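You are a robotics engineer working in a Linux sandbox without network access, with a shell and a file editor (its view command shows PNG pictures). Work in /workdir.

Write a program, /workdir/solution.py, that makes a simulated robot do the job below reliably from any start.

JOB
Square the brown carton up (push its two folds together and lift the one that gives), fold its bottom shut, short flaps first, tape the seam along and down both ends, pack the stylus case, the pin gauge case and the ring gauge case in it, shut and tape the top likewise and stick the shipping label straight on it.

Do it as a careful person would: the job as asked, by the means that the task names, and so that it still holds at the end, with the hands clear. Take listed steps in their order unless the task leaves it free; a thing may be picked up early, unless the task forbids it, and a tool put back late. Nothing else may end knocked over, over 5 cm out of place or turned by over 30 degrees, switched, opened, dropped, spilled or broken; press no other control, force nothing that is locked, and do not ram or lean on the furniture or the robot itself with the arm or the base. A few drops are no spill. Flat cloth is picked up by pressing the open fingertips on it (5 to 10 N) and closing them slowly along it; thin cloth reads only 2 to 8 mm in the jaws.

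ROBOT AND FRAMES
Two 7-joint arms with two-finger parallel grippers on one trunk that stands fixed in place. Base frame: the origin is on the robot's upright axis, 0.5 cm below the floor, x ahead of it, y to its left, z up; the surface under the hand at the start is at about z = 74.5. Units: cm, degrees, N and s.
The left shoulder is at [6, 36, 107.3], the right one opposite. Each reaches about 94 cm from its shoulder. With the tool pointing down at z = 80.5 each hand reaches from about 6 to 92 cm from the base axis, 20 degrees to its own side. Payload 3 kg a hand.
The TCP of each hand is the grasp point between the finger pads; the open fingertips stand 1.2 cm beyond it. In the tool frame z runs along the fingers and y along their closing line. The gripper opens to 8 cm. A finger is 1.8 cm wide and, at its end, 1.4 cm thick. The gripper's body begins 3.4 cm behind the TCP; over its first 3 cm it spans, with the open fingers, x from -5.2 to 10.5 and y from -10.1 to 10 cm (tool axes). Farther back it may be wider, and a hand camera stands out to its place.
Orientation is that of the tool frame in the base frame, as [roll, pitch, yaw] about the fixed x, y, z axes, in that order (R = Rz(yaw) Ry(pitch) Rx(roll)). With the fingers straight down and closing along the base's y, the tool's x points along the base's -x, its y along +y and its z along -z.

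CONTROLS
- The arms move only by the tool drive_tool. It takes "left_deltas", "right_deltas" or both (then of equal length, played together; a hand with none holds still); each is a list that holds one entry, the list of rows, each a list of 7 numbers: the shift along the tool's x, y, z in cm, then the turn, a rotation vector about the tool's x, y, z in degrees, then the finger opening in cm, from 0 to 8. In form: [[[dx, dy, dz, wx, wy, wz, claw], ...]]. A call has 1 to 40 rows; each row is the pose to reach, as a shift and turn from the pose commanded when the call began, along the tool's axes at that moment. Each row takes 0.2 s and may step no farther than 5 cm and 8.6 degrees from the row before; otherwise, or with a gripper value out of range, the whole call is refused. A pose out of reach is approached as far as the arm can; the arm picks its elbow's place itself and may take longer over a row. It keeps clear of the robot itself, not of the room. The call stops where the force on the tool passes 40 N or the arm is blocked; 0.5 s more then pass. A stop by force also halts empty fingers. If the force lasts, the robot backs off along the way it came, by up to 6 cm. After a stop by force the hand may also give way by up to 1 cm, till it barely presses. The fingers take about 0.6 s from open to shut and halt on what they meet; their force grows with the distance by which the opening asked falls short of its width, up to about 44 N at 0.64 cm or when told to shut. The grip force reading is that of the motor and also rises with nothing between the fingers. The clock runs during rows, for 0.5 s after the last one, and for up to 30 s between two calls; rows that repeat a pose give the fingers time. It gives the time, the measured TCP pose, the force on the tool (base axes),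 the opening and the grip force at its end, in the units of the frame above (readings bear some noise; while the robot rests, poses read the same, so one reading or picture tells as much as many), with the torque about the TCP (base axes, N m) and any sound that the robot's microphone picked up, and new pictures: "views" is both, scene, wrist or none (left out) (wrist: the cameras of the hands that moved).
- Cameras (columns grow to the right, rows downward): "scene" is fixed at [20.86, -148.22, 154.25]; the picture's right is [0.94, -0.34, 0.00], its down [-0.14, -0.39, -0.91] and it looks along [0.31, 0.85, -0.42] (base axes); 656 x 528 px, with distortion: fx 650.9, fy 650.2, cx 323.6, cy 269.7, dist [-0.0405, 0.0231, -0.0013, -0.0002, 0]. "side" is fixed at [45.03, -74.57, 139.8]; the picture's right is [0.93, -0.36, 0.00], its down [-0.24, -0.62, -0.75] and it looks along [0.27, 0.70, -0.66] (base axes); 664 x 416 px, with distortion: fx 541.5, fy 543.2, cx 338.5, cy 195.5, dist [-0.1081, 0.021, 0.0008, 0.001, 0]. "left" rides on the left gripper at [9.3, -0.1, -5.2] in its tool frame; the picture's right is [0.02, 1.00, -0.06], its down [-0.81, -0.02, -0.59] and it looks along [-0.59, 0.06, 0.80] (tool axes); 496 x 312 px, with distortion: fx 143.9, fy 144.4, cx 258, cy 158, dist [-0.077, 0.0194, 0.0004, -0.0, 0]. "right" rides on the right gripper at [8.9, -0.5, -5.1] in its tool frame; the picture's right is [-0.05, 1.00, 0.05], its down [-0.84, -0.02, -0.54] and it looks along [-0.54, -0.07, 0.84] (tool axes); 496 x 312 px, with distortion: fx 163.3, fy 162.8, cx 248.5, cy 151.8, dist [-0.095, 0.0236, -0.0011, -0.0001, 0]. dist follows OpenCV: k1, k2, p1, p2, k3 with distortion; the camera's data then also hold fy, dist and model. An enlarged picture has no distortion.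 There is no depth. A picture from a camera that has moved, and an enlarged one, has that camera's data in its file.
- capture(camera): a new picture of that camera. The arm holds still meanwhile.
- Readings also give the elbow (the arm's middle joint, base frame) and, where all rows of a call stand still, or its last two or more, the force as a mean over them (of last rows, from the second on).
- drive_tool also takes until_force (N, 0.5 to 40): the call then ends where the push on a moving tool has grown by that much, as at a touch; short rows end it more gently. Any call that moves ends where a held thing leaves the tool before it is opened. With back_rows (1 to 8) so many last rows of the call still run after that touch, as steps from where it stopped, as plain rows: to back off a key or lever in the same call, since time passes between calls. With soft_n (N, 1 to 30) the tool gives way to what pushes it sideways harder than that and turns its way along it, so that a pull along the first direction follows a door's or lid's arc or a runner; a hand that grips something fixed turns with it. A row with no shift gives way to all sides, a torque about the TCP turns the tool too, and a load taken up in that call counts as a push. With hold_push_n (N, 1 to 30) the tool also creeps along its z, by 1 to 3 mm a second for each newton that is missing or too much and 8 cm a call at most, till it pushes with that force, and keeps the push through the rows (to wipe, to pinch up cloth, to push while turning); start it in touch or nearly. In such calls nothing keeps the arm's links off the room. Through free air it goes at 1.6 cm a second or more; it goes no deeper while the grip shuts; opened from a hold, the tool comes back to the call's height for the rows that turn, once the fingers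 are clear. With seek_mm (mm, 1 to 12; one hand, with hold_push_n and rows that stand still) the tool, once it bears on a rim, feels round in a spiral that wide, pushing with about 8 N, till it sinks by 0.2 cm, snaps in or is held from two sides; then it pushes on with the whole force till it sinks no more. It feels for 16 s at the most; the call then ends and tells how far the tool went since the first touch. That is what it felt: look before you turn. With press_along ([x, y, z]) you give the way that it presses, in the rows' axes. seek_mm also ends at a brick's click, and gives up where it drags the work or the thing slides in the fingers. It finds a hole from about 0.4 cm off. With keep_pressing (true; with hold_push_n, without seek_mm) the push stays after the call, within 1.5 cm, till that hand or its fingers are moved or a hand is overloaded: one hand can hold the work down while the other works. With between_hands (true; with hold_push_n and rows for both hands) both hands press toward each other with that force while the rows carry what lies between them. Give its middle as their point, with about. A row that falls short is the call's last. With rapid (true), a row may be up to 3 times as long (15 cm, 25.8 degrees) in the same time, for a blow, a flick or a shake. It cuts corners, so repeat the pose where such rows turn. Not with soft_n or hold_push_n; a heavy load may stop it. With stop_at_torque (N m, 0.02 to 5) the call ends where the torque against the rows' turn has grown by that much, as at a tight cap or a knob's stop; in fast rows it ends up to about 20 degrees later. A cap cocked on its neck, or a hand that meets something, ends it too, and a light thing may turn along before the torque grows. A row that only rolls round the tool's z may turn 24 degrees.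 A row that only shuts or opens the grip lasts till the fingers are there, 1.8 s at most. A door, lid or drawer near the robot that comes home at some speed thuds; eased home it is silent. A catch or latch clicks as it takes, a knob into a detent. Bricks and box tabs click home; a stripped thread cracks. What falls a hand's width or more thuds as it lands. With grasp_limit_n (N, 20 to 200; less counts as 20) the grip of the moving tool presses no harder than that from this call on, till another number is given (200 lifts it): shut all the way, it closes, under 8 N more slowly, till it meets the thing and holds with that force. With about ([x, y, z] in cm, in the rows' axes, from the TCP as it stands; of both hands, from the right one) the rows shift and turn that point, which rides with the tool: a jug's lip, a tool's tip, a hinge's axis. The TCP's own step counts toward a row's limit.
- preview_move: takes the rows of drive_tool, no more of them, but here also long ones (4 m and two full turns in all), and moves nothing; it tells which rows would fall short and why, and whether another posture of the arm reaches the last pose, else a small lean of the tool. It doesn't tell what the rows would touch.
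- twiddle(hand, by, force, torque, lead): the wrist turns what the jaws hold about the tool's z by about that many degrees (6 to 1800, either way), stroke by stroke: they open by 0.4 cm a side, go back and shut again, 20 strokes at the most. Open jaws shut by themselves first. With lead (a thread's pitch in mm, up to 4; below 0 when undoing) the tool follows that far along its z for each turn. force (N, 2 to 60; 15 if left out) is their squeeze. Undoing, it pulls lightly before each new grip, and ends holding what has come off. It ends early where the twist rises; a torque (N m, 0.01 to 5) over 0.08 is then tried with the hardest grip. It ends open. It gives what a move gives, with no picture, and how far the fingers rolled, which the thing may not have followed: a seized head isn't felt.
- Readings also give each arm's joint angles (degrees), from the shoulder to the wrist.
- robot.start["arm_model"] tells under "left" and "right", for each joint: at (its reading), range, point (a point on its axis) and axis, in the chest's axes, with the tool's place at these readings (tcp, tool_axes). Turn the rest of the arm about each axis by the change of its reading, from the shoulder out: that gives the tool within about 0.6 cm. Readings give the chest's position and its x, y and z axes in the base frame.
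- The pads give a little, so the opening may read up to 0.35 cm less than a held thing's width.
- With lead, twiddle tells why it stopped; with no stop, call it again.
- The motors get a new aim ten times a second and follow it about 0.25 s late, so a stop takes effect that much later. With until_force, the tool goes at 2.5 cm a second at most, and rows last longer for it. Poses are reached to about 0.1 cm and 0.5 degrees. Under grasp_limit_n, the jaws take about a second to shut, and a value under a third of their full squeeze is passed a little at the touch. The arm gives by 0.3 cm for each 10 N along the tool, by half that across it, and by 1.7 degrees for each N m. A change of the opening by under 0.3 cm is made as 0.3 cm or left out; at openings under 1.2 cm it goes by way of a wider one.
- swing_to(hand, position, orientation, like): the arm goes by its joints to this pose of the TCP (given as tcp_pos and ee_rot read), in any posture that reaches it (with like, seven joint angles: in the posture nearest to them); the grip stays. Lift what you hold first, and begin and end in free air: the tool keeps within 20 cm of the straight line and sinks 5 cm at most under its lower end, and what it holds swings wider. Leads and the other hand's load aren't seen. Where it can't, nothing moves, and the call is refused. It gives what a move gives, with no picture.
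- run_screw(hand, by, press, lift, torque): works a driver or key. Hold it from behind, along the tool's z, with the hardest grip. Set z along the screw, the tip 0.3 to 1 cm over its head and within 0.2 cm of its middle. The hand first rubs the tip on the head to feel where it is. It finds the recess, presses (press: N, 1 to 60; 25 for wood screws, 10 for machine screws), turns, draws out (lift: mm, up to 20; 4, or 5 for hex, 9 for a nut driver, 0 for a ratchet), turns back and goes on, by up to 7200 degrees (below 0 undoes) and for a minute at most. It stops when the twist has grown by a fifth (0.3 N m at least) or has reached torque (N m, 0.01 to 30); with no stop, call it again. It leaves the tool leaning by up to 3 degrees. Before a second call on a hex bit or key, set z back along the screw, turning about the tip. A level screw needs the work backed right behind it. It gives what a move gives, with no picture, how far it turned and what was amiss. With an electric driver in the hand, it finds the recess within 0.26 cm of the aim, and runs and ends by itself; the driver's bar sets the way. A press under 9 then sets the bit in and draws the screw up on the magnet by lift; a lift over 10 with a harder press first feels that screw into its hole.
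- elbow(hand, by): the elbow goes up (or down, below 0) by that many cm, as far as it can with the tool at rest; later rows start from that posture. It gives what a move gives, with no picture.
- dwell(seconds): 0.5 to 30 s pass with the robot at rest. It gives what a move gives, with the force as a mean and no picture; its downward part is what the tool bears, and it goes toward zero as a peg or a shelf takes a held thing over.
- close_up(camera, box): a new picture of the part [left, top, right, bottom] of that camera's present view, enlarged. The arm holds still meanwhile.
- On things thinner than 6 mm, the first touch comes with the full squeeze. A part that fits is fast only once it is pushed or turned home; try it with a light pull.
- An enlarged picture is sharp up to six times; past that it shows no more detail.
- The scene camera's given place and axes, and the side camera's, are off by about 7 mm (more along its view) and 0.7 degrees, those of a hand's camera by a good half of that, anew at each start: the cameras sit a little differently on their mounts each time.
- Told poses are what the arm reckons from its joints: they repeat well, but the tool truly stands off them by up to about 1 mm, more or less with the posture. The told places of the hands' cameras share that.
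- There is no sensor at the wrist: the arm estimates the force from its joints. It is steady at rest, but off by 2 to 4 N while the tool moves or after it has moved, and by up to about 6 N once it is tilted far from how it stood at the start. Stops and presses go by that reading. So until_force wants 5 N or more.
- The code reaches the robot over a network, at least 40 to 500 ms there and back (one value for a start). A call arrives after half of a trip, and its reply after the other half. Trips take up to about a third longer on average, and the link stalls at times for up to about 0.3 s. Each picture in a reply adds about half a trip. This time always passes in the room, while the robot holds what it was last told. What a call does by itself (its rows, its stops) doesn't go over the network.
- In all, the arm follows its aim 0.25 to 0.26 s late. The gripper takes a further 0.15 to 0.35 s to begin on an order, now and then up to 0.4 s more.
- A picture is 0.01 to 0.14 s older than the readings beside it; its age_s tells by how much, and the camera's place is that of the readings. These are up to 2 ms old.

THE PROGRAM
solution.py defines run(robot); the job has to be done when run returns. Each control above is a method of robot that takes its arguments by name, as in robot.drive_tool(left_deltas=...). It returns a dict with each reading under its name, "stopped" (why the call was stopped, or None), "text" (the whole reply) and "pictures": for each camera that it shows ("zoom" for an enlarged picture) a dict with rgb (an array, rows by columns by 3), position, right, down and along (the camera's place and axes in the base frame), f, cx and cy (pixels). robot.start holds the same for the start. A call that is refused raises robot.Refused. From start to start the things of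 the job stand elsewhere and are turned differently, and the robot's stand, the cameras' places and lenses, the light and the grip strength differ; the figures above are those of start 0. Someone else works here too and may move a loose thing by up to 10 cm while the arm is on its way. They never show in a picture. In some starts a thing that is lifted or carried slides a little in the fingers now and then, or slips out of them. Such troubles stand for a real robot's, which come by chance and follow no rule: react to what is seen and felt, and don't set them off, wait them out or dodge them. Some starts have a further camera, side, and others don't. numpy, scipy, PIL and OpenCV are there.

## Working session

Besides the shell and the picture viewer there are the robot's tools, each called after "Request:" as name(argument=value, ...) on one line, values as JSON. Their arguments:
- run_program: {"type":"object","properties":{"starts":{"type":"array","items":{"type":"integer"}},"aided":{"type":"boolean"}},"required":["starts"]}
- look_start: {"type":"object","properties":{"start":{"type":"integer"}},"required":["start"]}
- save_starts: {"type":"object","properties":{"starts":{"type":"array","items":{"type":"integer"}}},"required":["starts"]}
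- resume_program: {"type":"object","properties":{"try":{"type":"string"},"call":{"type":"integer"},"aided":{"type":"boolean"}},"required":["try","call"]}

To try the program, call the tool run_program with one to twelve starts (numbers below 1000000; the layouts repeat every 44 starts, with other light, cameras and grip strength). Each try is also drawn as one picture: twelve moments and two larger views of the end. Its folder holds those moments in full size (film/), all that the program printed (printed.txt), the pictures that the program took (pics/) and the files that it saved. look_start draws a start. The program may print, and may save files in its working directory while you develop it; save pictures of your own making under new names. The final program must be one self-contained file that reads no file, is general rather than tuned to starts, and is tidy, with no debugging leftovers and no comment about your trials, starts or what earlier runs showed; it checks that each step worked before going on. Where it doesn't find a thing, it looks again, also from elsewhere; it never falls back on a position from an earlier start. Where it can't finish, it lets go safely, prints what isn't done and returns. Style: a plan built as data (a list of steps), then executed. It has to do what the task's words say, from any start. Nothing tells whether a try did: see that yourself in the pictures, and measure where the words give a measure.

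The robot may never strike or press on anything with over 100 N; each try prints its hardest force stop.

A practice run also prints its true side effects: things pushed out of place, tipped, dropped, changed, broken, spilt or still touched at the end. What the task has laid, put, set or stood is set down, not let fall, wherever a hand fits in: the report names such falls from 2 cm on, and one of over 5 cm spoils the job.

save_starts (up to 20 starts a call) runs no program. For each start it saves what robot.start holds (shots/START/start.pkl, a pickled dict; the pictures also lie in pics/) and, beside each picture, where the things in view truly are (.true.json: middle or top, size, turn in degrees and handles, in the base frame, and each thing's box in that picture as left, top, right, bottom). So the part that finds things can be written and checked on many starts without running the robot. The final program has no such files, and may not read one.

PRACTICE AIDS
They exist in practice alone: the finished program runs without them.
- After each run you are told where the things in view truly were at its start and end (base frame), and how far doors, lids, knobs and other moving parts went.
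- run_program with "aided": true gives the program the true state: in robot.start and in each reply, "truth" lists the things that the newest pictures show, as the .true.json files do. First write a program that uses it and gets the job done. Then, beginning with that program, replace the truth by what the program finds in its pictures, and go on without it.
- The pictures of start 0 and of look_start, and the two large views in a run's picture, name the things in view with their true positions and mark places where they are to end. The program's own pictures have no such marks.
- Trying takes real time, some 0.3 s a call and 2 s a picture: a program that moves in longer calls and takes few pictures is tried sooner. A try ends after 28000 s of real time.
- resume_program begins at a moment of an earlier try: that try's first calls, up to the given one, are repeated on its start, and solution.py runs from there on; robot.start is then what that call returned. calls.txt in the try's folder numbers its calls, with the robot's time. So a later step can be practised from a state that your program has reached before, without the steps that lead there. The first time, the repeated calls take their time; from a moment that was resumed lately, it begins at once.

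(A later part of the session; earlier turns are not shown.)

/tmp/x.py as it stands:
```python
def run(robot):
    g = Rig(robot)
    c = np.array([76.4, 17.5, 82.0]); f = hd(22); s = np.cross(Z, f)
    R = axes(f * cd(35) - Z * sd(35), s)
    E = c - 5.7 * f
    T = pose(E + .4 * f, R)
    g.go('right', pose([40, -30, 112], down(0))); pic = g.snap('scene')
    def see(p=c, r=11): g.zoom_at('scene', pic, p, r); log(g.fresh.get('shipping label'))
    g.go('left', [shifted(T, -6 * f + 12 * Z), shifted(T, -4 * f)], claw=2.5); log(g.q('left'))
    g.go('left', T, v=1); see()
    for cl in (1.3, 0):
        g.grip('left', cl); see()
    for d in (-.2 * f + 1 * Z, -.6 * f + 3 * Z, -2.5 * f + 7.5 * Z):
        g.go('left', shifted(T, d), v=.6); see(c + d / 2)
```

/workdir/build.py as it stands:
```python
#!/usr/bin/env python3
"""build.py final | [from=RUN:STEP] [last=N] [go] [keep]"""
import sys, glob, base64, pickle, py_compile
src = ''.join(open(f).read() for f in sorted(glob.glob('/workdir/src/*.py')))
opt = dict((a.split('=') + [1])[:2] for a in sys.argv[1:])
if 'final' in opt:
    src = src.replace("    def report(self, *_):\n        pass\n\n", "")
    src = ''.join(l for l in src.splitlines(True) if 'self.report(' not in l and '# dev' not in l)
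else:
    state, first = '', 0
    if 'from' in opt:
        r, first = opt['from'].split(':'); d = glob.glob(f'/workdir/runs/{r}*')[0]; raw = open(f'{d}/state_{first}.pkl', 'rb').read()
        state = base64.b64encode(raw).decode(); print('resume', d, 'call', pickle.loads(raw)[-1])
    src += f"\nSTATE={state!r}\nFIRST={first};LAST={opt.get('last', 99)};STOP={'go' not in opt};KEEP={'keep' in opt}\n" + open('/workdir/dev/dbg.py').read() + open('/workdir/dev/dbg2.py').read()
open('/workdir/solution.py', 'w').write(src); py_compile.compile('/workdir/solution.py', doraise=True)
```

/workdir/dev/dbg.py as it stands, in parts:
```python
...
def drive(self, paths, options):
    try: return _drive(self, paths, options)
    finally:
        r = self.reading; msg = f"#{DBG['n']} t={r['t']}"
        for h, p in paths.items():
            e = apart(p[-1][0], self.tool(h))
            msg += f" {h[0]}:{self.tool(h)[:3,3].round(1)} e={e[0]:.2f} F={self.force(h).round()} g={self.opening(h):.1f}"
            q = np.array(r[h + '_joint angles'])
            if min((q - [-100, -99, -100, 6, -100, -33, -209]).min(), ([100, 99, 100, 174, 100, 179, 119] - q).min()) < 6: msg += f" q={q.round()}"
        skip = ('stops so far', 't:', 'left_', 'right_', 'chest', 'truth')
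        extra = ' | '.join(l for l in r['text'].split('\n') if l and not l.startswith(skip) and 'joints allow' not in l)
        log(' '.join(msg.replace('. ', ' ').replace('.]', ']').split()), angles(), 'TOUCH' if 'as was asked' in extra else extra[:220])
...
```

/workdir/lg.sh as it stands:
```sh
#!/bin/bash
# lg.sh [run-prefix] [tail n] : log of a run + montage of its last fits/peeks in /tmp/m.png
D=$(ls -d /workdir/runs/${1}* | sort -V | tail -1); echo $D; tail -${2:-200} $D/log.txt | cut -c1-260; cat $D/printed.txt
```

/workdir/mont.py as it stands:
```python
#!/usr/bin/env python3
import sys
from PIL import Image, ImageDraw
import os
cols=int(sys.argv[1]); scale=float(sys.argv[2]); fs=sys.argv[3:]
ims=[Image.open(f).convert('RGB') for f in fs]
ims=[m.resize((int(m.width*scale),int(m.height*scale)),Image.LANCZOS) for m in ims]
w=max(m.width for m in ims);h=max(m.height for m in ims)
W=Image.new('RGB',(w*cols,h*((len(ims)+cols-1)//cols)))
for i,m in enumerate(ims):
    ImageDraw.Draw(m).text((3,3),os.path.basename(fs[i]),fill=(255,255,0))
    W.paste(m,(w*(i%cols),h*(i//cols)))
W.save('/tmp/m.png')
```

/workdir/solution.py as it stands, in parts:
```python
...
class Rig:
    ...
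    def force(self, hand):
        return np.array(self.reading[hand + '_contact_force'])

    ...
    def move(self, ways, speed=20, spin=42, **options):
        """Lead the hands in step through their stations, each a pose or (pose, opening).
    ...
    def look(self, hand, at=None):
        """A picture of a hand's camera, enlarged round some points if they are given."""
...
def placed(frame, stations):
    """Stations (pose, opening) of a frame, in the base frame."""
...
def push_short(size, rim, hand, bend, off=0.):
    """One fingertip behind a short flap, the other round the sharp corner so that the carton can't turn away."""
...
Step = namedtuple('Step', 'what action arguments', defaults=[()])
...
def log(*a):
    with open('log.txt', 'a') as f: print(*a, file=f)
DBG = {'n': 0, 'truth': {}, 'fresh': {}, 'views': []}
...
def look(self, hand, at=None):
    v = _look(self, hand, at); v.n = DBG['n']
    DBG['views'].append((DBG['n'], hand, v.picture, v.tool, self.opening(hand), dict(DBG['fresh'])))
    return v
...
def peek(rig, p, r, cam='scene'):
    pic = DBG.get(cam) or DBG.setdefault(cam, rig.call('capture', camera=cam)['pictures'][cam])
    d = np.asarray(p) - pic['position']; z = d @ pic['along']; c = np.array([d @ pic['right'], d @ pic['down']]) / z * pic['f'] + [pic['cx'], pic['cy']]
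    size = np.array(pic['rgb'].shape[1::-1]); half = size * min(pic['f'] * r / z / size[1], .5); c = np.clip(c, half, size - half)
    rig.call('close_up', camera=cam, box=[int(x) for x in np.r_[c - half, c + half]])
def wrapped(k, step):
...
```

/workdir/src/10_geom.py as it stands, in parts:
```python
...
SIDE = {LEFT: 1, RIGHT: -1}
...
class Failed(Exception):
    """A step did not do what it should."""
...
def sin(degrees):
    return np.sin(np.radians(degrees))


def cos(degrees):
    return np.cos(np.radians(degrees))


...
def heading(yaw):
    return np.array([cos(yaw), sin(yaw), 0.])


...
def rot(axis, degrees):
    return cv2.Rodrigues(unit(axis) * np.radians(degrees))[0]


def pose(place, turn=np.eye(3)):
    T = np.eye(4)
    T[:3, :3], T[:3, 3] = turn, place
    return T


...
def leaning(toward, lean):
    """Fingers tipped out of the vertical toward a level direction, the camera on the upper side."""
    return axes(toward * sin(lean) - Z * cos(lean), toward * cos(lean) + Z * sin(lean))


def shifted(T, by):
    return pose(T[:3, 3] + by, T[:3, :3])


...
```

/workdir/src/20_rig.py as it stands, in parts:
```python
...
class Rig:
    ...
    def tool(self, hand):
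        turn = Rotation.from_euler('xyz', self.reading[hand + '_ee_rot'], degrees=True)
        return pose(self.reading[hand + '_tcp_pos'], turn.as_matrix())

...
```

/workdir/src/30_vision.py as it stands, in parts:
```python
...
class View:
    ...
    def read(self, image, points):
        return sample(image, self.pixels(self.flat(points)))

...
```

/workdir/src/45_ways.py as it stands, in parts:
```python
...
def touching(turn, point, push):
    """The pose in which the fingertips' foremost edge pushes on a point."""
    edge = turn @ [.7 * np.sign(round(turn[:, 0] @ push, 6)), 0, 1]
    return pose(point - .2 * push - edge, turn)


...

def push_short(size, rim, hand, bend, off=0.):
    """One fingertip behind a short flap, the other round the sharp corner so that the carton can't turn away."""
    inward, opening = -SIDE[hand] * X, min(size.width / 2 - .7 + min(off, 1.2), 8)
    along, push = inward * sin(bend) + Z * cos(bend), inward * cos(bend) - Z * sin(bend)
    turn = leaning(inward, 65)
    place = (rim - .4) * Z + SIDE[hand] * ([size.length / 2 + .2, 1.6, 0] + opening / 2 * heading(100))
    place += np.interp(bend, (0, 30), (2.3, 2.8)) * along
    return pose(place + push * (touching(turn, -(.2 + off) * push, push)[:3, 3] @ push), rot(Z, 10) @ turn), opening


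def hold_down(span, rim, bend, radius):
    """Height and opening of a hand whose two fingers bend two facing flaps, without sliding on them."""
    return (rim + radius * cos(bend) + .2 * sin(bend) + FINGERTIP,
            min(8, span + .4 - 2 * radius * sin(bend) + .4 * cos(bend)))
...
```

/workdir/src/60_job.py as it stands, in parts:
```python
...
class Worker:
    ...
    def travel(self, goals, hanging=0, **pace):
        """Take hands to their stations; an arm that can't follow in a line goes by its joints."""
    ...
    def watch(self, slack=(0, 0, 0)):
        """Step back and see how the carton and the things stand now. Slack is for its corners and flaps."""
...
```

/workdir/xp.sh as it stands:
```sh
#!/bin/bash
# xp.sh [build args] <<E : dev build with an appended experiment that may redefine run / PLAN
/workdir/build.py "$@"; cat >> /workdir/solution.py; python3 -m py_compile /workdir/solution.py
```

View /workdir/runs/060_start2/film.png

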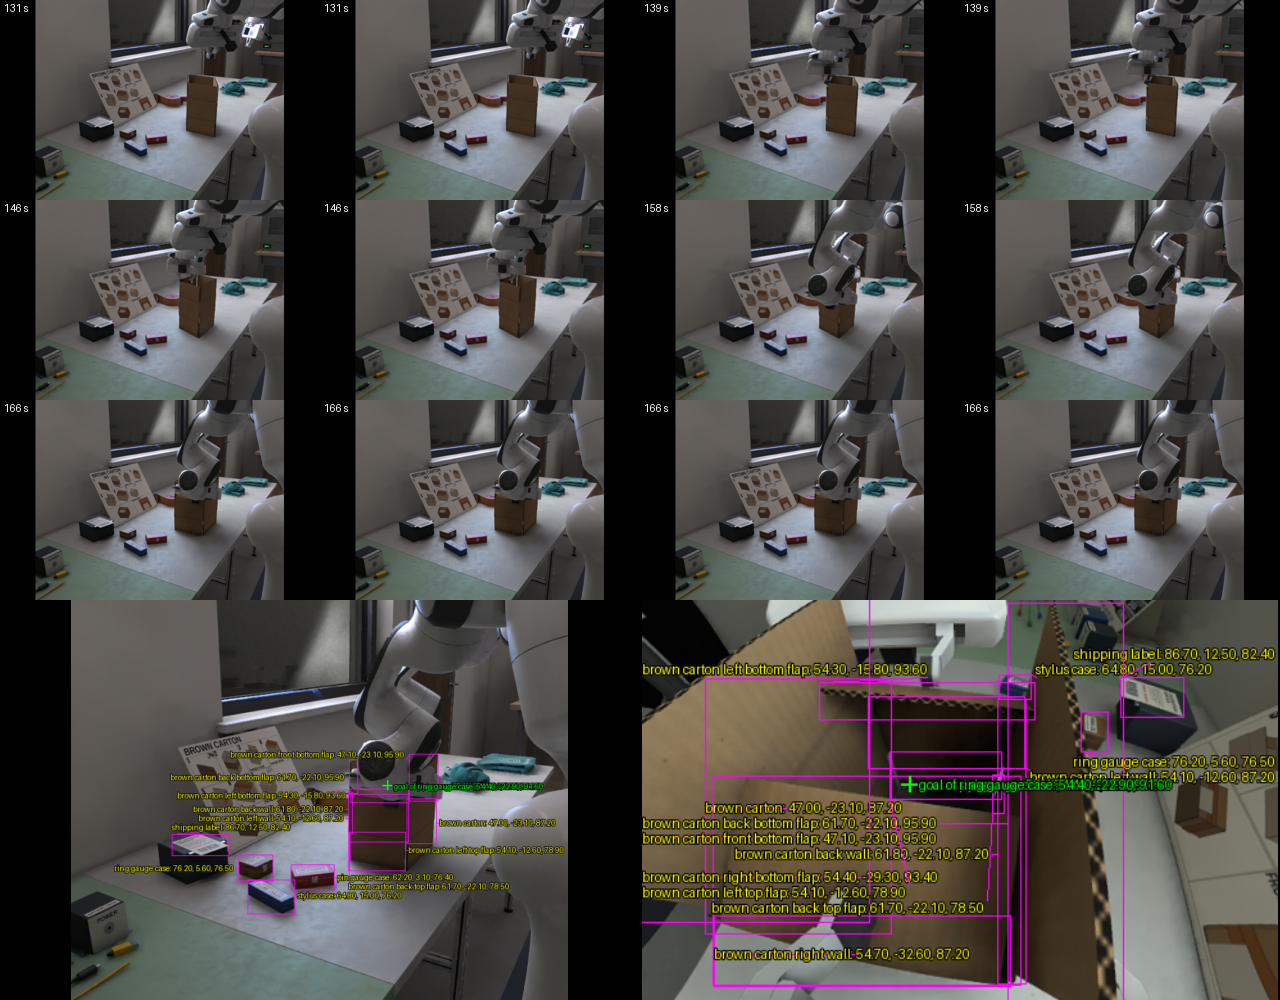

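```bash
cd /workdir && ./lg.sh 058 40 | cut -c1-230; diff <(sed -n '/^def push_short/,/^def hold_down/p' runs/058_start2/solution.py) <(sed -n '/^def push_short/,/^def hold_down/p' solution.py); cat dev/off.py
```

```text
/workdir/runs/058_start2
#63 t=135.4 r:[ 58.9 -19.9 102.3] e=0.15 F=[-0 1 0] g=4.0 l:[ 38 15 114.9] e=0.08 F=[-1 1 -1] g=0.0 lw=64 rw=64 
#64 t=136.9 r:[ 58.8 -20 98.3] e=0.07 F=[ 0 2 -0] g=4.0 lw=64 rw=64 
#65 t=138.7 r:[ 58.8 -20 98.3] e=0.06 F=[ 0 2 -0] g=0.3 lw=64 rw=64 
#66 t=144.7 r:[ 60.5 -22 98.4] e=0.10 F=[-1 1 -1] g=0.3 lw=65 rw=65 
#67 t=146.4 r:[ 60.5 -22 98.4] e=0.09 F=[-1 2 -0] g=4.0 lw=65 rw=65 
#68 t=147.6 r:[ 60.5 -21.9 103.3] e=0.11 F=[-0 1 -0] g=4.0 lw=65 rw=65 
#69 t=151.3 l:[ 38 6 114.9] e=0.04 F=[-1 0 -1] g=0.0 r:[ 38 -50 114.9] e=0.04 F=[ 0 1 -1] g=0.0 lw=65 rw=65 
   carton 0.64 53.71 -21.57 -93.87 74.86 58.78 0.00 0.00 | true [54.6, -19.2, 91.6] -90.0 lw=65 rw=65
   spot 0.34 53.71 -21.57 -93.87 
#72 t=158.3 l:[49.4 -5.8 94 ] e=0.03 F=[-1 2 1] g=7.7 q=[ 26 16 10 129 110 44 36] r:[ 58 -37.3 93.9] e=0.08 F=[ 2 2 -0] g=7.7 lw=65 rw=65 
#73 t=161.1 l:[ 49.8 -10.1 93.9] e=0.14 F=[-2 4 0] g=6.5 q=[ 29 20 12 123 112 40 37] r:[ 57.7 -33 93.9] e=0.10 F=[ 3 -0 0] g=6.5 lb=3 lw=68 rb=3 rw=68 
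#74 t=162.1 l:[ 49.8 -10.3 94 ] e=0.36 F=[-3 8 -1] g=6.5 q=[ 29 20 12 123 112 39 37] r:[ 57.8 -32.8 94.1] e=0.27 F=[ 2 -4 -0] g=6.6 lb=5 lw=69 rb=6 rw=69 
#75 t=163.0 l:[ 49.8 -10.5 94.2] e=0.54 F=[-3 13 -1] g=6.6 q=[ 29 20 12 123 113 38 37] r:[ 57.8 -32.6 94.3] e=0.52 F=[ 3 -10 -1] g=6.7 lb=9 lw=71 rb=10 rw=71 
#76 t=164.2 l:[ 49.8 -11.2 94.4] e=0.52 F=[-1 11 2] g=6.5 q=[ 30 20 13 122 113 38 37] r:[ 57.8 -31.9 94.5] e=0.45 F=[ 1 -8 2] g=6.6 lb=21 lw=80 rb=22 rw=80 
#77 t=165.3 l:[ 49.8 -11.5 94.5] e=0.89 F=[-2 16 2] g=6.5 q=[ 30 20 13 121 113 37 37] r:[ 57.9 -31.6 94.5] e=0.73 F=[ -0 -13 2] g=6.6 lb=25 lw=83 rb=26 rw=83 
#78 t=166.7 l:[ 49.9 -12.4 94.2] e=1.03 F=[-2 19 6] g=6.5 q=[ 31 21 13 120 114 36 37] r:[ 58 -30.7 94.3] e=0.93 F=[ 0 -14 6] g=6.6 lb=53 lw=92 rb=52 rw=92 
#79 t=170.4 l:[ 49.5 -12.7 94.4] e=0.08 F=[-3 2 2] g=6.4 q=[ 30 21 14 120 112 37 38] r:[ 57.9 -30.3 94.4] e=0.12 F=[2 2 1] g=6.5 lb=57 lw=91 rb=59 rw=91 
#80 t=172.0 l:[49.7 -8.7 97.3] e=0.04 F=[-1 1 1] g=6.4 q=[ 27 14 13 126 108 40 42] r:[ 57.6 -34.4 97.3] e=0.07 F=[ 2 2 -0] g=6.5 lb=50 lw=87 rb=53 rw=87 
#81 t=177.2 l:[ 38 6.4 114.8] e=0.03 F=[-0 0 0] g=0.0 r:[ 38 -49.6 114.9] e=0.06 F=[0 2 1] g=0.0 lb=50 lw=87 rb=53 rw=87 
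   carton 0.59 54.19 -21.17 86.08 74.86 89.08 54.77 0.00 | true [53.7, -21.2, 91.6] -93.0 lb=50 lw=87 rb=53 rw=87
== 5 fold the long bottom flaps (call 83)
   spot 2.78 54.00 -22.00 24.00 
#84 t=182.6 r:[ 61.5 -21.6 102.4] e=0.15 F=[-1 2 1] g=4.0 l:[ 37.9 16.8 114.9] e=0.10 F=[ 0 0 -0] g=0.0 lb=50 lw=87 rb=53 rw=87 
#85 t=184.1 r:[ 61.5 -21.6 98.3] e=0.06 F=[-1 2 0] g=4.0 lb=50 lw=87 rb=53 rw=87 
#86 t=185.9 r:[ 61.5 -21.6 98.3] e=0.06 F=[-1 2 0] g=0.3 lb=50 lw=87 rb=53 rw=87 
#87 t=193.5 r:[ 57 -28.7 98.3] e=0.08 F=[0 1 1] g=0.3 lb=50 lw=87 rb=53 rw=87 
#88 t=195.2 r:[ 57 -28.7 98.3] e=0.09 F=[-1 1 0] g=4.0 lb=50 lw=87 rb=53 rw=87 
#89 t=196.4 r:[ 57 -28.7 103.4] e=0.10 F=[-1 1 -0] g=4.0 lb=50 lw=87 rb=53 rw=87 
#90 t=199.6 l:[ 37.9 6 114.9] e=0.08 F=[0 0 0] g=0.0 r:[ 38 -50 114.8] e=0.07 F=[ 0 2 -1] g=0.0 lb=50 lw=87 rb=53 rw=87 
   carton 0.59 54.07 -22.00 26.96 74.86 86.95 53.28 0.00 | true [54.0, -21.8, 91.6] -156.0 lb=50 lw=87 rb=53 rw=87
   spot 1.33 54.07 -22.00 26.96 
#93 t=206.2 l:[ 52.7 -19.3 98.5] e=0.03 F=[-0 0 -0] g=8.0 r:[ 57.4 -28.6 101.9] e=0.12 F=[2 4 1] g=8.0 lb=50 lw=87 rb=53 rw=87 
#94 t=209.2 l:[ 52.7 -19.4 92.8] e=0.34 F=[-1 0 6] g=6.1 lb=93 lw=87 rb=95 rw=87 
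#95 t=213.0 r:[ 55.4 -24.2 98.9] e=0.46 F=[ 8 8 12] g=7.9 bb=40 lb=93 lw=87 rb=95 rw=87 
#96 t=214.9 l:[ 52.7 -19.3 103.6] e=0.03 F=[ 1 -1 0] g=6.1 bb=41 bt=3 lb=83 lw=87 rb=88 rw=87 
#97 t=220.1 l:[ 50.9 -15.7 107 ] e=0.05 F=[-2 3 1] g=8.0 q=[ 8 16 38 118 126 40 16] bb=42 bt=4 lb=83 lw=87 rb=88 rw=87 
#98 t=222.0 l:[ 50.7 -15.2 101.9] e=0.04 F=[-3 2 0] g=8.0 q=[ 10 20 37 123 155 46 4] bb=42 bt=4 lb=83 lw=87 rb=88 rw=87 
#99 t=225.8 l:[ 52.5 -19.9 99 ] e=0.72 F=[-8 -1 10] g=7.9 q=[ 18 30 34 106 157 26 1] bb=41 bt=3 fb=36 lb=86 lw=90 rb=86 rw=90 
#100 t=228.2 l:[ 53.1 -21.1 97.9] e=4.88 F=[-2 3 5] g=8.0 q=[ 21 35 34 97 152 12 3] r:[ 55.1 -23.2 97.3] e=4.21 F=[1 3 7] g=8.0 bb=55 bt=3 fb=49 lb=87 lw=90 rb=88 rw=90 stopped in row 8 (right hand): the force on the tool passed i
!! Failed('stopped in row 8 (right hand): the force on the tool passed its limit at 43 N (the readings are from after the stop) (hand on the other arm); the commanded pose is now the measured one') ['fold_longs:1437', 'move:189', 
6c6,7
<     place = (rim - .4) * Z + SIDE[hand] * ([size.length / 2 + .2, 1.6, 0] + opening / 2 * heading(100)) + 2.2 * along
---
>     place = (rim - .4) * Z + SIDE[hand] * ([size.length / 2 + .2, 1.6, 0] + opening / 2 * heading(100))
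>     place += np.interp(bend, (0, 30), (2.3, 2.8)) * along
import sys,glob,json,pickle,time
sys.path.insert(0,'/workdir/dev')
from PIL import Image
import u
for f in sorted(glob.glob('/workdir/src/*.py')): exec(compile(open(f).read(),f,'exec'))
np.set_printoptions(precision=2,suppress=True,linewidth=200)
def start_view(i,h):
    s=pickle.load(open(f'/workdir/shots/{i}/start.pkl','rb'))
    T=pose(s[h+'_tcp_pos'],Rotation.from_euler('xyz',s[h+'_ee_rot'],degrees=True).as_matrix())
    v=View(s['pictures'][h],T,8,{'mount':np.zeros(6)})
    v.balance(block(range(40,85),range(-70,20),(74,)))
    return v
def draw(v,bodies,im=None,col=(0,255,0),k=1):
    im=cv2.resize(np.uint8(v.picture['rgb']*(.6+.4*v.clear[...,None])),None,fx=k,fy=k,interpolation=cv2.INTER_CUBIC) if im is None else im
    if bodies:
        a,b,s,n=outline(bodies,v);c=np.concatenate(bodies)
        for p in v.pixels(v.flat(c[a]+s*(c[b]-c[a]))):
            if abs(p).max()<5000: cv2.circle(im,tuple(int(x) for x in (p+.5)*k),1,col,-1)
    return im
def crop(v,im,P,k,size=160):
    p=(v.pixels(v.flat(P))+.5)*k;c=(p.min(0)+p.max(0))/2;r=np.ptp(p,axis=0).max()*.7
    s=size/2/r
    return cv2.warpAffine(im,np.array([[s,0,size/2-s*c[0]],[0,s,size/2-s*c[1]]]),(size,size))
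def sheet(ims,cols,f='/tmp/m.png'):
    h=max(i.shape[0] for i in ims);w=max(i.shape[1] for i in ims)
    out=np.zeros((h*((len(ims)-1)//cols+1),w*cols,3),np.uint8)
    for n,i in enumerate(ims):
        if i.ndim==2: i=np.dstack([i]*3)
        out[n//cols*h:n//cols*h+i.shape[0],n%cols*w:n%cols*w+i.shape[1]]=i
    Image.fromarray(out).save(f)
def rep(f):
    what,state,size,rim,prior,values,vs,truth=pickle.load(open(f,'rb')); views=[]
    for pic,tool,clear,eye in vs:
        v=View(pic,tool,0,eye); v.clear=np.float32(clear); views.append(v)
    return dict(what=what,state=state,size=size and Size(*size),rim=rim,prior=prior,values=values,views=views,truth=truth)
```

```bash
cd /workdir && tail -22 runs/058_start2/solution.py; ./xp.sh from=057:4 last=5 <<'E'
def fs(self):
    size, rim = self.size, self.rim
    self.carton[:5] = 53.86, -22.37, -89.95, 74.86, 65
    frame = self.frame(90); DBG['n'] = 73
    def both(*steps):
        return placed(frame, {hand: [push_short(size, rim, hand, *step) for step in steps] for hand in HANDS})
    for h, w in both((0, 0)).items(): self.rig.aim[h], self.rig.claw[h] = w[0]
    for bs in ((8,17,26), (35,44), (53,62), (71,80), (89,), (98,), (107,), (112,), (116,)):
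        log(bs); self.rig.move(both(*((b, 0) for b in bs)), 2.5)
        if max(np.linalg.norm(self.rig.force(h)) for h in HANDS) > 26: break
    for h in HANDS: self.rig.look(h)
    peek(self.rig, self.carton[[0,1,3]] + 19*Z, 14)
PLAN = [wrapped(4, Step('x', fs))]
E
```

```text
    def action(packer, *a):
        if DBG.get('step') != k: dump(packer, k)
        DBG['step'] = k
        log(f"== {k} {step.what} (call {DBG['n']})")
        try: return step.action(packer, *a)
        except Exception as e:
            log('!!', repr(e)[:300] if isinstance(e, Failed) else traceback.format_exc()[-900:], [f'{f.name}:{f.lineno}' for f in traceback.extract_tb(e.__traceback__)][1:5])
            if packer.carton is not None: peek(packer.rig, packer.carton[[0, 1, 3]] + 10 * Z, 28)
            if STOP: raise KeyboardInterrupt
            raise
    return step._replace(action=action)
PLAN = [wrapped(k, s) for k, s in enumerate(PLAN)][FIRST:LAST]
_run = run
def run(robot):
    packers = []
    def keep(self, robot): init(self, robot); packers.append(self)
    Packer.__init__ = keep
    try:
        _run(robot); dump(packers[0], LAST); log(f"== end (call {DBG['n']})")
    except KeyboardInterrupt: pass
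    except Exception: log('!! crash', traceback.format_exc()[-600:])
    if KEEP: pickle.dump(DBG, open('data.pkl', 'wb'))
resume /workdir/runs/057_start2 call 62
```

Request:
resume_program(try="060_start2", call=73, aided=true)

```text
start 2: the program ran to its end; ended at 169 s after 8 calls; force stops 0; side effects: parcel left bottom is still touched; parcel back bottom is still touched; parcel right bottom is still touched; parcel front bottom is still touched; picture: runs/061_start2/film.png
truly, at the start (base frame, cm): brown carton middle [64.6, -13.0, 75.0], turned -87.0 degrees; stylus case middle [64.8, 15.0, 76.2], turned -15.0 degrees; brown carton inside top [60.2, -13.2, 82.4], turned -87.0 degrees; pin gauge case middle [62.2, 3.1, 76.4], turned -134.0 degrees; ring gauge case middle [76.2, 5.6, 76.5], turned -95.0 degrees; shipping label middle [86.7, 12.5, 82.4], turned -100.0 degrees; brown carton back bottom flap middle [56.6, -27.9, 75.9], turned to 0.0 degrees (shut 90.0, open 0.0); brown carton right bottom flap middle [57.2, -30.5, 75.3], turned to -0.0 degrees (shut 90.0, open 0.0); brown carton back wall middle [65.3, -27.4, 75.9], turned to 178.0 degrees (shut 90.0, open 0.0); brown carton right wall middle [65.5, -30.1, 75.3], turned to 2.0 degrees (shut 90.0, open 0.0); brown carton front bottom flap middle [55.9, -13.5, 75.0], turned to 0.0 degrees (shut 90.0, open 0.0); brown carton left bottom flap middle [56.1, -10.8, 75.7], turned to 0.0 degrees (shut 90.0, open 0.0); brown carton back top flap middle [74.0, -27.0, 75.9], turned to 0.0 degrees (shut 90.0, open 0.0); brown carton right top flap middle [73.8, -29.6, 75.3], turned to -0.0 degrees (shut 90.0, open 0.0); brown carton left wall middle [64.5, -10.4, 75.7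], turned to 2.0 degrees (shut 90.0, open 0.0); brown carton front top flap middle [73.3, -12.6, 75.0], turned to 0.0 degrees (shut 90.0, open 0.0)
truly, at the end (base frame, cm): brown carton middle [46.8, -22.9, 87.2], turned -89.0 degrees; stylus case middle [64.8, 15.0, 76.2], turned -15.0 degrees; brown carton inside top [54.2, -22.7, 91.6], turned -89.0 degrees; pin gauge case middle [62.2, 3.1, 76.4], turned -134.0 degrees; ring gauge case middle [76.2, 5.6, 76.5], turned -95.0 degrees; shipping label middle [86.7, 12.5, 82.4], turned -100.0 degrees; brown carton right bottom flap middle [54.2, -29.2, 93.8], turned to 57.3 degrees (shut 90.0, open 0.0); brown carton left bottom flap middle [54.2, -15.5, 93.6], turned to 61.2 degrees (shut 90.0, open 0.0); brown carton right wall middle [54.5, -32.3, 87.2], turned to 93.5 degrees (shut 90.0, open 0.0); brown carton left wall middle [53.9, -12.2, 87.2], turned to 93.5 degrees (shut 90.0, open 0.0); brown carton front bottom flap middle [46.8, -22.9, 95.9], turned to -0.9 degrees (shut 90.0, open 0.0); brown carton back bottom flap middle [61.7, -21.6, 95.9], turned to -1.4 degrees (shut 90.0, open 0.0); brown carton back wall middle [61.6, -21.6, 87.2], turned to 86.5 degrees (shut 90.0, open 0.0); brown carton left top flap middle [53.9, -12.2, 78.9], turned to 0.0 degrees (shut 90.0, open 0.0); brown carton right top flap middle [54.5, -32.3, 78.9], turned to -0.0 degrees (shut 90.0, open 0.0); brown carton front top flap middle [46.8, -22.9, 78.5], turned to -0.4 degrees (shut 90.0, open 0.0)
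truly, parts that move: brown carton back bottom flap turns from 90 (shut) to 0 (open) degrees: 0 at the start, -1.4 to 1.4 on the way, -1.4 at the end; brown carton right bottom flap turns from 90 (shut) to 0 (open) degrees: -0 at the start, -0.3 to 57.3 on the way, 57.3 at the end; brown carton back wall turns from 90 (shut) to 0 (open) degrees: 178 at the start, 86.5 to 178 on the way, 86.5 at the end; brown carton right wall turns from 90 (shut) to 0 (open) degrees: 2 at the start, 2 to 93.5 on the way, 93.5 at the end; brown carton front bottom flap turns from 90 (shut) to 0 (open) degrees: 0 at the start, -0.9 to 1.4 on the way, -0.9 at the end; brown carton left bottom flap turns from 90 (shut) to 0 (open) degrees: 0 at the start, 0 to 61.2 on the way, 61.2 at the end; brown carton back top flap turns from 90 (shut) to 0 (open) degrees: 0 at the start, 0 to 1.2 on the way, 1.1 at the end; brown carton right top flap turns from 90 (shut) to 0 (open) degrees: -0 at the start, -0 to -0 on the way, -0 at the end
```

```bash
cd /workdir && ./lg.sh 061 30 | cut -c1-220; ls runs/061*/pics
```

```text
/workdir/runs/061_start2
== 4 x (call 62)
(8, 17, 26)
#74 t=162.8 l:[ 49.2 -12.5 94.9] e=0.41 F=[-2 10 3] g=6.5 q=[ 31 20 14 121 120 34 34] r:[ 58.7 -32.2 94.9] e=0.32 F=[ 3 -6 2] g=6.5 lb=21 lw=81 rb=22 rw=81 
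(35, 44)
#75 t=164.0 l:[ 49.3 -13 94.8] e=0.75 F=[-2 15 3] g=6.5 q=[ 32 20 14 120 120 33 35] r:[ 58.7 -31.5 94.9] e=0.54 F=[ 2 -10 1] g=6.6 lb=34 lw=89 rb=29 rw=89 
(53, 62)
#76 t=165.4 l:[ 49.4 -13.7 94.7] e=1.06 F=[-5 24 6] g=6.5 q=[ 32 21 14 119 121 32 34] r:[ 58.8 -31.2 94.8] e=1.16 F=[ 3 -19 5] g=6.7 lb=46 lw=93 rb=39 rw=93 
(71, 80)
#77 t=166.9 l:[ 49.4 -14.1 94.3] e=1.46 F=[-8 31 14] g=6.6 q=[ 33 22 14 118 122 31 33] r:[ 58.9 -30.7 94.4] e=1.57 F=[ 6 -24 14] g=6.7 lb=60 lw=94 rb=57 rw=94 
== end (call 81)
105_left.json
105_left.png
106_right.json
106_right.png
107_scene.json
107_scene.png
108_zoom.json
108_zoom.png
```

```bash
cd /workdir && ./mont.py 2 1.2 runs/061*/pics/105_left.png runs/061*/pics/106_right.png runs/061*/pics/108_zoom.png; grep -n "def fold_shorts" -A22 runs/058_start2/solution.py | sed -n 9,18p
```

```text
1412-        self.travel({hand: way[0] for hand, way in both((0, 4.5)).items()})
1413-        self.rig.move(both((0, 1.2), (0, 0)), 2.5)
1414-        for b in (8, 16, 30, 45, 70): self.rig.move(both((b, 0)), 2.5)  # tmp
1415-        self.rig.move(both(*((bend, 0) for bend in (*range(78, 111, 7), 113, 113, 100, 85, 70, 55))), 2.5)
1416-        self.rig.move({hand: shifted(self.rig.aim[hand], SIDE[hand] * 4 * frame[:3, 0] + 3 * Z) for hand in HANDS}, 8)
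1417-        self.carton[4:6] = 88, 60
1418-        self.watch((5, 20, 0))
1419-        if self.carton[5] < 40:
1420-            raise Failed('the short flaps have not stayed down')
1421-
```

View /tmp/m.png

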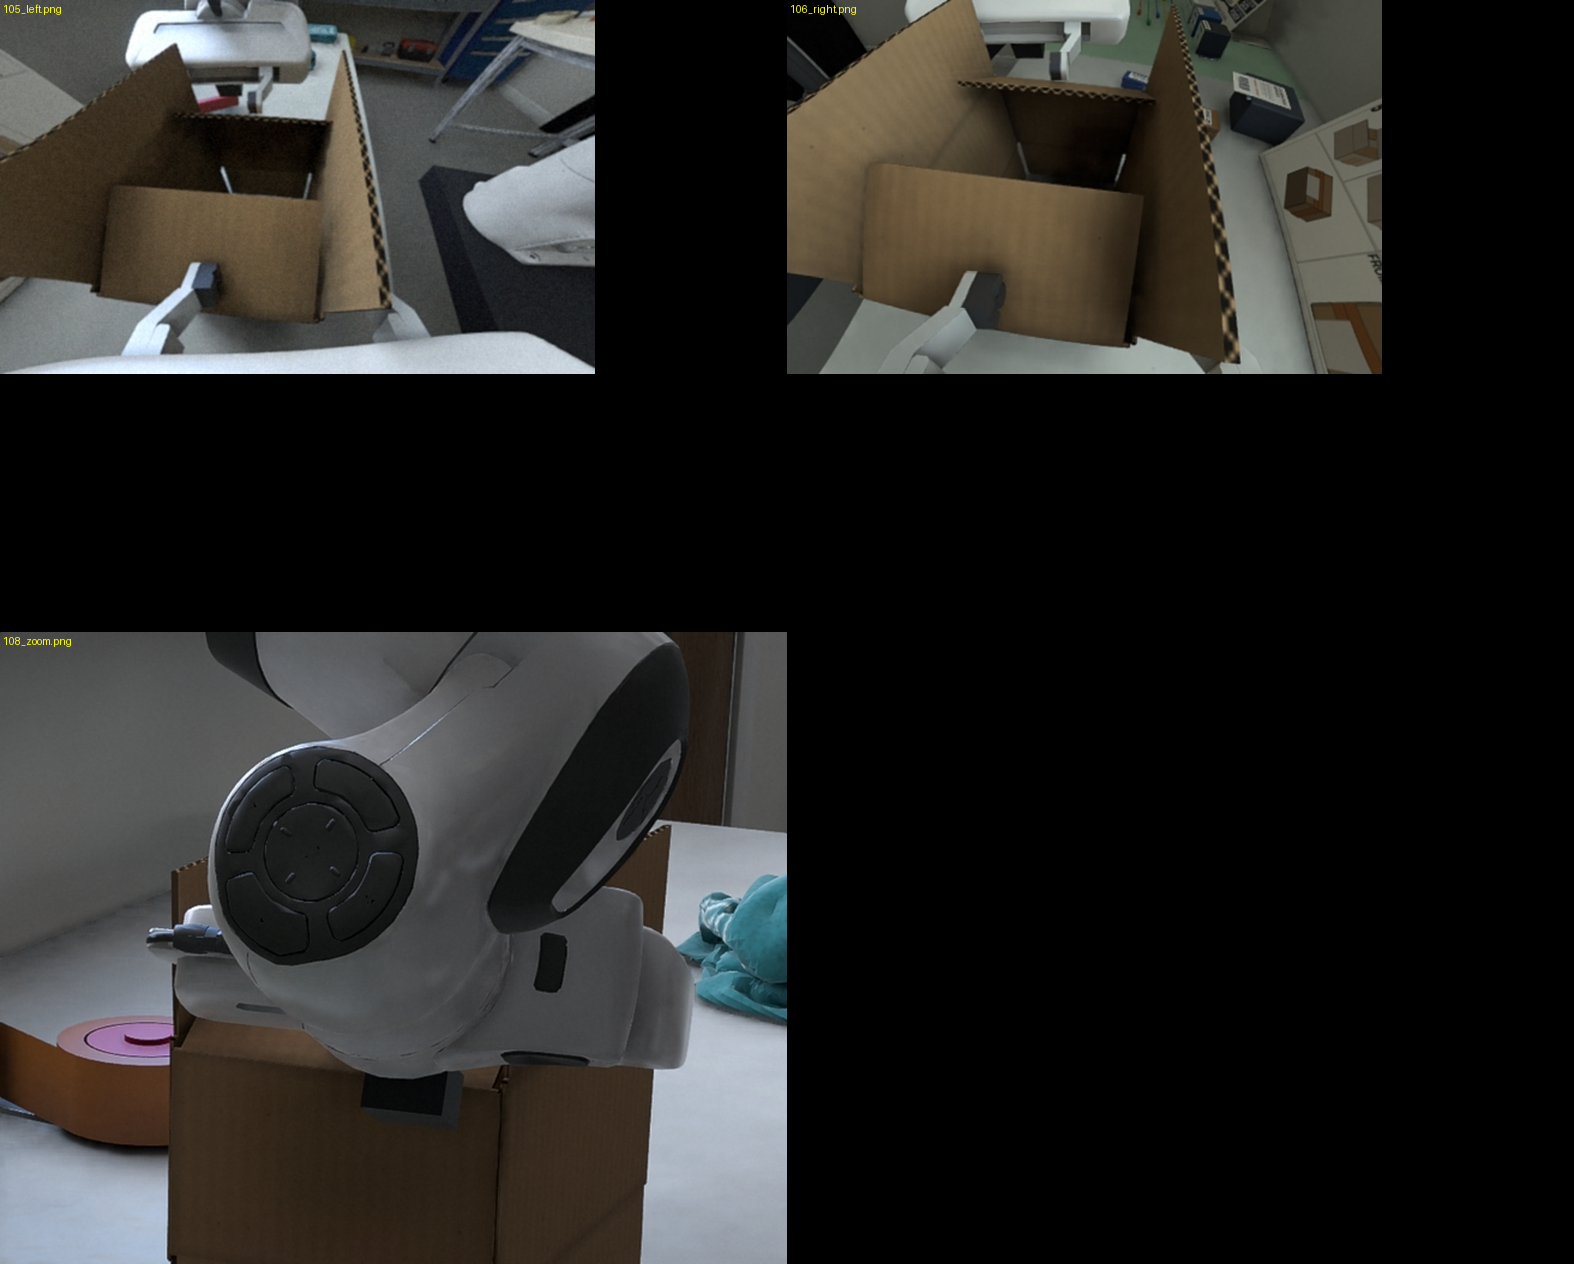

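```bash
cd /workdir && python3 - <<'E'
import re
s=open('src/45_ways.py').read()
a=s.index('def push_short'); b=s.index('def hold_down')
s=s[:a]+'''def push_short(size, rim, hand, bend, off=0.):
    """One fingertip behind a short flap, the other round the sharp corner so that the carton can't turn away.

    The fingertip bears beside the flap's middle until the carton is square, and on its middle from then on."""
    inward, opening = -SIDE[hand] * X, min(size.width / 2 - .4 + min(off, 1.2), 8)
    along, push = inward * sin(bend) + Z * cos(bend), inward * cos(bend) - Z * sin(bend)
    turn, yaw = leaning(inward, 65), np.interp(bend, (8, 35), (10, -1))
    place = (rim - .4) * Z + SIDE[hand] * ([size.length / 2 + .2, 1.2, 0] + opening / 2 * heading(90 + yaw))
    place += np.interp(bend, (0, 30), (2.5, 2.9)) * along
    return pose(place + push * (touching(turn, -(.2 + off) * push, push)[:3, 3] @ push), rot(Z, yaw) @ turn), opening


'''+s[b:]
open('src/45_ways.py','w').write(s)
E
./xp.sh from=057:4 <<'E'
def fs(self):
    size, rim = self.size, self.rim
    self.carton[:5] = 53.86, -22.37, -89.95, 74.86, 65
    frame = self.frame(90); DBG['n'] = 71
    for h in HANDS: self.rig.aim[h], self.rig.claw[h] = self.rig.tool(h), 0
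    def both(*steps):
        return placed(frame, {hand: [push_short(size, rim, hand, *step) for step in steps] for hand in HANDS})
    self.travel({hand: way[0] for hand, way in both((0, 4.5)).items()})
    self.rig.move(both((0, 1.2), (0, 0)), 2.5)
    for bs in ((8,17,26), (35,44), (53,62), (71,80), (89,98), (107,), (112,), (116,), (100,85,70,55)):
        log(bs); self.rig.move(both(*((b, 0) for b in bs)), 2.5)
        if max(np.linalg.norm(self.rig.force(h)) for h in HANDS) > 30: raise Failed('x')
    self.rig.move({hand: shifted(self.rig.aim[hand], SIDE[hand] * 4 * frame[:3, 0] + 3 * Z) for hand in HANDS}, 8)
    self.carton[4:6] = 88, 60
    self.watch((5, 20, 0))
PLAN[0] = wrapped(4, Step('x', fs))
E
```

```text
resume /workdir/runs/057_start2 call 62
```

Request:
resume_program(try="060_start2", call=71, aided=true)

```text
start 2: the program ran to its end; ended at 164 s after 6 calls; force stops 0; side effects: parcel left bottom is still touched; parcel back bottom is still touched; parcel right bottom is still touched; parcel front bottom is still touched; picture: runs/062_start2/film.png
truly, at the start (base frame, cm): brown carton middle [64.6, -13.0, 75.0], turned -87.0 degrees; stylus case middle [64.8, 15.0, 76.2], turned -15.0 degrees; brown carton inside top [60.2, -13.2, 82.4], turned -87.0 degrees; pin gauge case middle [62.2, 3.1, 76.4], turned -134.0 degrees; ring gauge case middle [76.2, 5.6, 76.5], turned -95.0 degrees; shipping label middle [86.7, 12.5, 82.4], turned -100.0 degrees; brown carton back bottom flap middle [56.6, -27.9, 75.9], turned to 0.0 degrees (shut 90.0, open 0.0); brown carton right bottom flap middle [57.2, -30.5, 75.3], turned to -0.0 degrees (shut 90.0, open 0.0); brown carton back wall middle [65.3, -27.4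, 75.9], turned to 178.0 degrees (shut 90.0, open 0.0); brown carton right wall middle [65.5, -30.1, 75.3], turned to 2.0 degrees (shut 90.0, open 0.0); brown carton front bottom flap middle [55.9, -13.5, 75.0], turned to 0.0 degrees (shut 90.0, open 0.0); brown carton left bottom flap middle [56.1, -10.8, 75.7], turned to 0.0 degrees (shut 90.0, open 0.0); brown carton back top flap middle [74.0, -27.0, 75.9], turned to 0.0 degrees (shut 90.0, open 0.0); brown carton right top flap middle [73.8, -29.6, 75.3], turned to -0.0 degrees (shut 90.0, open 0.0); brown carton left wall middle [64.5, -10.4, 75.7], turned to 2.0 degrees (shut 90.0, open 0.0); brown carton front top flap middle [73.3, -12.6, 75.0], turned to 0.0 degrees (shut 90.0, open 0.0)
truly, at the end (base frame, cm): brown carton middle [47.4, -19.8, 87.7], turned -86.0 degrees; stylus case middle [64.8, 15.0, 76.2], turned -15.0 degrees; brown carton inside top [54.7, -19.3, 92.2], turned -86.0 degrees; pin gauge case middle [62.2, 3.1, 76.4], turned -134.0 degrees; ring gauge case middle [76.2, 5.6, 76.5], turned -95.0 degrees; shipping label middle [86.7, 12.5, 82.4], turned -100.0 degrees; brown carton right bottom flap middle [55.2, -31.3, 95.9], turned to 20.1 degrees (shut 90.0, open 0.0); brown carton left bottom flap middle [53.2, -13.5, 95.9], turned to 17.9 degrees (shut 90.0, open 0.0); brown carton left wall middle [53.7, -12.5, 87.8], turned to 64.0 degrees (shut 90.0, open 0.0); brown carton right wall middle [54.9, -32.5, 87.8], turned to 63.9 degrees (shut 90.0, open 0.0); brown carton back bottom flap middle [61.5, -25.2, 96.6], turned to -7.0 degrees (shut 90.0, open 0.0); brown carton front bottom flap middle [46.9, -19.8, 96.4], turned to -5.9 degrees (shut 90.0, open 0.0); brown carton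 back wall middle [61.2, -25.2, 87.9], turned to 116.1 degrees (shut 90.0, open 0.0); brown carton left top flap middle [53.9, -12.5, 79.5], turned to 0.0 degrees (shut 90.0, open 0.0); brown carton right top flap middle [55.0, -32.5, 79.5], turned to -0.0 degrees (shut 90.0, open 0.0); brown carton front top flap middle [47.6, -19.8, 79.0], turned to 0.2 degrees (shut 90.0, open 0.0)
truly, parts that move: brown carton back bottom flap turns from 90 (shut) to 0 (open) degrees: 0 at the start, -7 to 0.2 on the way, -7 at the end; brown carton right bottom flap turns from 90 (shut) to 0 (open) degrees: -0 at the start, -0.3 to 20.1 on the way, 20.1 at the end; brown carton back wall turns from 90 (shut) to 0 (open) degrees: 178 at the start, 113.8 to 178 on the way, 116.1 at the end; brown carton right wall turns from 90 (shut) to 0 (open) degrees: 2 at the start, 2 to 66.2 on the way, 63.9 at the end; brown carton front bottom flap turns from 90 (shut) to 0 (open) degrees: 0 at the start, -5.9 to 0.1 on the way, -5.9 at the end; brown carton left bottom flap turns from 90 (shut) to 0 (open) degrees: 0 at the start, 0 to 17.9 on the way, 17.9 at the end; brown carton back top flap turns from 90 (shut) to 0 (open) degrees: 0 at the start, 0 to 1.2 on the way, 1.2 at the end; brown carton right top flap turns from 90 (shut) to 0 (open) degrees: -0 at the start, -0 to -0 on the way, -0 at the end
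```

```bash
cd /workdir && sed -i 's/ q=\[[^]]*\]//g' runs/062*/log.txt; ./lg.sh 062 60 | cut -c1-200
```

```text
/workdir/runs/062_start2
== 4 x (call 62)
#72 t=157.5 l:[48.8 -7 94.3] e=0.10 F=[-1 2 0] g=8.0 r:[ 59 -37.8 94.3] e=0.13 F=[ 2 2 -0] g=8.0 lw=65 rw=65 
#73 t=160.3 l:[ 49.4 -11.4 94.3] e=0.10 F=[-3 3 1] g=6.8 r:[ 58.4 -33.4 94.3] e=0.06 F=[ 2 2 -1] g=6.8 lb=2 lw=66 rb=2 rw=66 
(8, 17, 26)
#74 t=161.9 l:[ 49.6 -11.8 94.9] e=0.86 F=[-4 20 -0] g=6.9 r:[ 58.5 -33.2 95 ] e=1.02 F=[ 4 -14 -1] g=7.0 bb=-4 fb=-3 lb=12 lw=64 rb=14 rw=64 
(35, 44)
#75 t=163.0 l:[ 49.8 -11.8 94.8] e=1.48 F=[-4 30 -1] g=7.0 r:[ 58.5 -33.1 95 ] e=1.58 F=[ 4 -27 -1] g=7.1 bb=-7 fb=-6 lb=18 lw=64 rb=20 rw=64 
!! Failed('x') ['fs:1575']
```

```bash
cd /workdir && python3 - <<'E'
s=open('src/45_ways.py').read()
s=s.replace("min(size.width / 2 - .4 + min(off, 1.2), 8)","size.width / 2 - 1.45 + np.clip(off - 1.2, 0, 1.5)")
s=s.replace("np.interp(bend, (8, 35), (10, -1))","np.interp(bend, (17, 40), (10, -1))")
s=s.replace("""[size.length / 2 + .2, 1.2, 0] + opening / 2 * heading(90 + yaw))
    place += np.interp(bend, (0, 30), (2.5, 2.9)) * along
""","""[size.length / 2 + .2, 2.1, 0] + opening / 2 * heading(90 + yaw)) + 2.5 * along
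""")
open('src/45_ways.py','w').write(s)
s=open('dev/dbg.py').read()
s=s.replace("[-100, -99, -100, 6, -100, -33, -209]","[-100, -99, -100, 6, -165, -33, -209]").replace("[100, 99, 100, 174, 100, 179, 119]","[100, 99, 100, 174, 165, 179, 119]")
open('dev/dbg.py','w').write(s)
E
sed -n '/^def fs/,$p' solution.py > /tmp/x.py; ./xp.sh from=057:4 < /tmp/x.py
```

```text
resume /workdir/runs/057_start2 call 62
```

Request:
resume_program(try="060_start2", call=71, aided=true)

```text
start 2: the program ran to its end; ended at 166 s after 8 calls; force stops 0; side effects: parcel left bottom is still touched; parcel back bottom is still touched; parcel right bottom is still touched; parcel front bottom is still touched; picture: runs/063_start2/film.png
truly, at the start (base frame, cm): brown carton middle [64.6, -13.0, 75.0], turned -87.0 degrees; stylus case middle [64.8, 15.0, 76.2], turned -15.0 degrees; brown carton inside top [60.2, -13.2, 82.4], turned -87.0 degrees; pin gauge case middle [62.2, 3.1, 76.4], turned -134.0 degrees; ring gauge case middle [76.2, 5.6, 76.5], turned -95.0 degrees; shipping label middle [86.7, 12.5, 82.4], turned -100.0 degrees; brown carton back bottom flap middle [56.6, -27.9, 75.9], turned to 0.0 degrees (shut 90.0, open 0.0); brown carton right bottom flap middle [57.2, -30.5, 75.3], turned to -0.0 degrees (shut 90.0, open 0.0); brown carton back wall middle [65.3, -27.4, 75.9], turned to 178.0 degrees (shut 90.0, open 0.0); brown carton right wall middle [65.5, -30.1, 75.3], turned to 2.0 degrees (shut 90.0, open 0.0); brown carton front bottom flap middle [55.9, -13.5, 75.0], turned to 0.0 degrees (shut 90.0, open 0.0); brown carton left bottom flap middle [56.1, -10.8, 75.7], turned to 0.0 degrees (shut 90.0, open 0.0); brown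 carton back top flap middle [74.0, -27.0, 75.9], turned to 0.0 degrees (shut 90.0, open 0.0); brown carton right top flap middle [73.8, -29.6, 75.3], turned to -0.0 degrees (shut 90.0, open 0.0); brown carton left wall middle [64.5, -10.4, 75.7], turned to 2.0 degrees (shut 90.0, open 0.0); brown carton front top flap middle [73.3, -12.6, 75.0], turned to 0.0 degrees (shut 90.0, open 0.0)
truly, at the end (base frame, cm): brown carton middle [46.9, -23.0, 87.2], turned -89.0 degrees; stylus case middle [64.8, 15.0, 76.2], turned -15.0 degrees; brown carton inside top [54.3, -22.9, 91.6], turned -89.0 degrees; pin gauge case middle [62.2, 3.1, 76.4], turned -134.0 degrees; ring gauge case middle [76.2, 5.6, 76.5], turned -95.0 degrees; shipping label middle [86.7, 12.5, 82.4], turned -100.0 degrees; brown carton right bottom flap middle [54.2, -29.8, 94.4], turned to 44.8 degrees (shut 90.0, open 0.0); brown carton left bottom flap middle [54.5, -15.1, 94.3], turned to 48.8 degrees (shut 90.0, open 0.0); brown carton left wall middle [54.2, -12.3, 87.2], turned to 94.6 degrees (shut 90.0, open 0.0); brown carton right wall middle [54.4, -32.4, 87.2], turned to 94.6 degrees (shut 90.0, open 0.0); brown carton front bottom flap middle [46.9, -23.0, 95.9], turned to -1.1 degrees (shut 90.0, open 0.0); brown carton back bottom flap middle [61.8, -21.7, 95.9], turned to -1.6 degrees (shut 90.0, open 0.0); brown carton back wall middle [61.7, -21.7, 87.2], turned to 85.5 degrees (shut 90.0, open 0.0); brown carton left top flap middle [54.2, -12.3, 78.9], turned to 0.0 degrees (shut 90.0, open 0.0); brown carton right top flap middle [54.4, -32.4, 78.9], turned to -0.0 degrees (shut 90.0, open 0.0); brown carton front top flap middle [46.9, -23.0, 78.5], turned to -1.1 degrees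 (shut 90.0, open 0.0)
truly, parts that move: brown carton back bottom flap turns from 90 (shut) to 0 (open) degrees: 0 at the start, -1.6 to 0.6 on the way, -1.6 at the end; brown carton right bottom flap turns from 90 (shut) to 0 (open) degrees: -0 at the start, -0.3 to 44.8 on the way, 44.8 at the end; brown carton back wall turns from 90 (shut) to 0 (open) degrees: 178 at the start, 85.5 to 178 on the way, 85.5 at the end; brown carton right wall turns from 90 (shut) to 0 (open) degrees: 2 at the start, 2 to 94.6 on the way, 94.6 at the end; brown carton front bottom flap turns from 90 (shut) to 0 (open) degrees: 0 at the start, -1.1 to 0.7 on the way, -1.1 at the end; brown carton left bottom flap turns from 90 (shut) to 0 (open) degrees: 0 at the start, 0 to 48.8 on the way, 48.8 at the end; brown carton back top flap turns from 90 (shut) to 0 (open) degrees: 0 at the start, 0 to 1.2 on the way, 1.1 at the end; brown carton right top flap turns from 90 (shut) to 0 (open) degrees: -0 at the start, -0 to -0 on the way, -0 at the end
```

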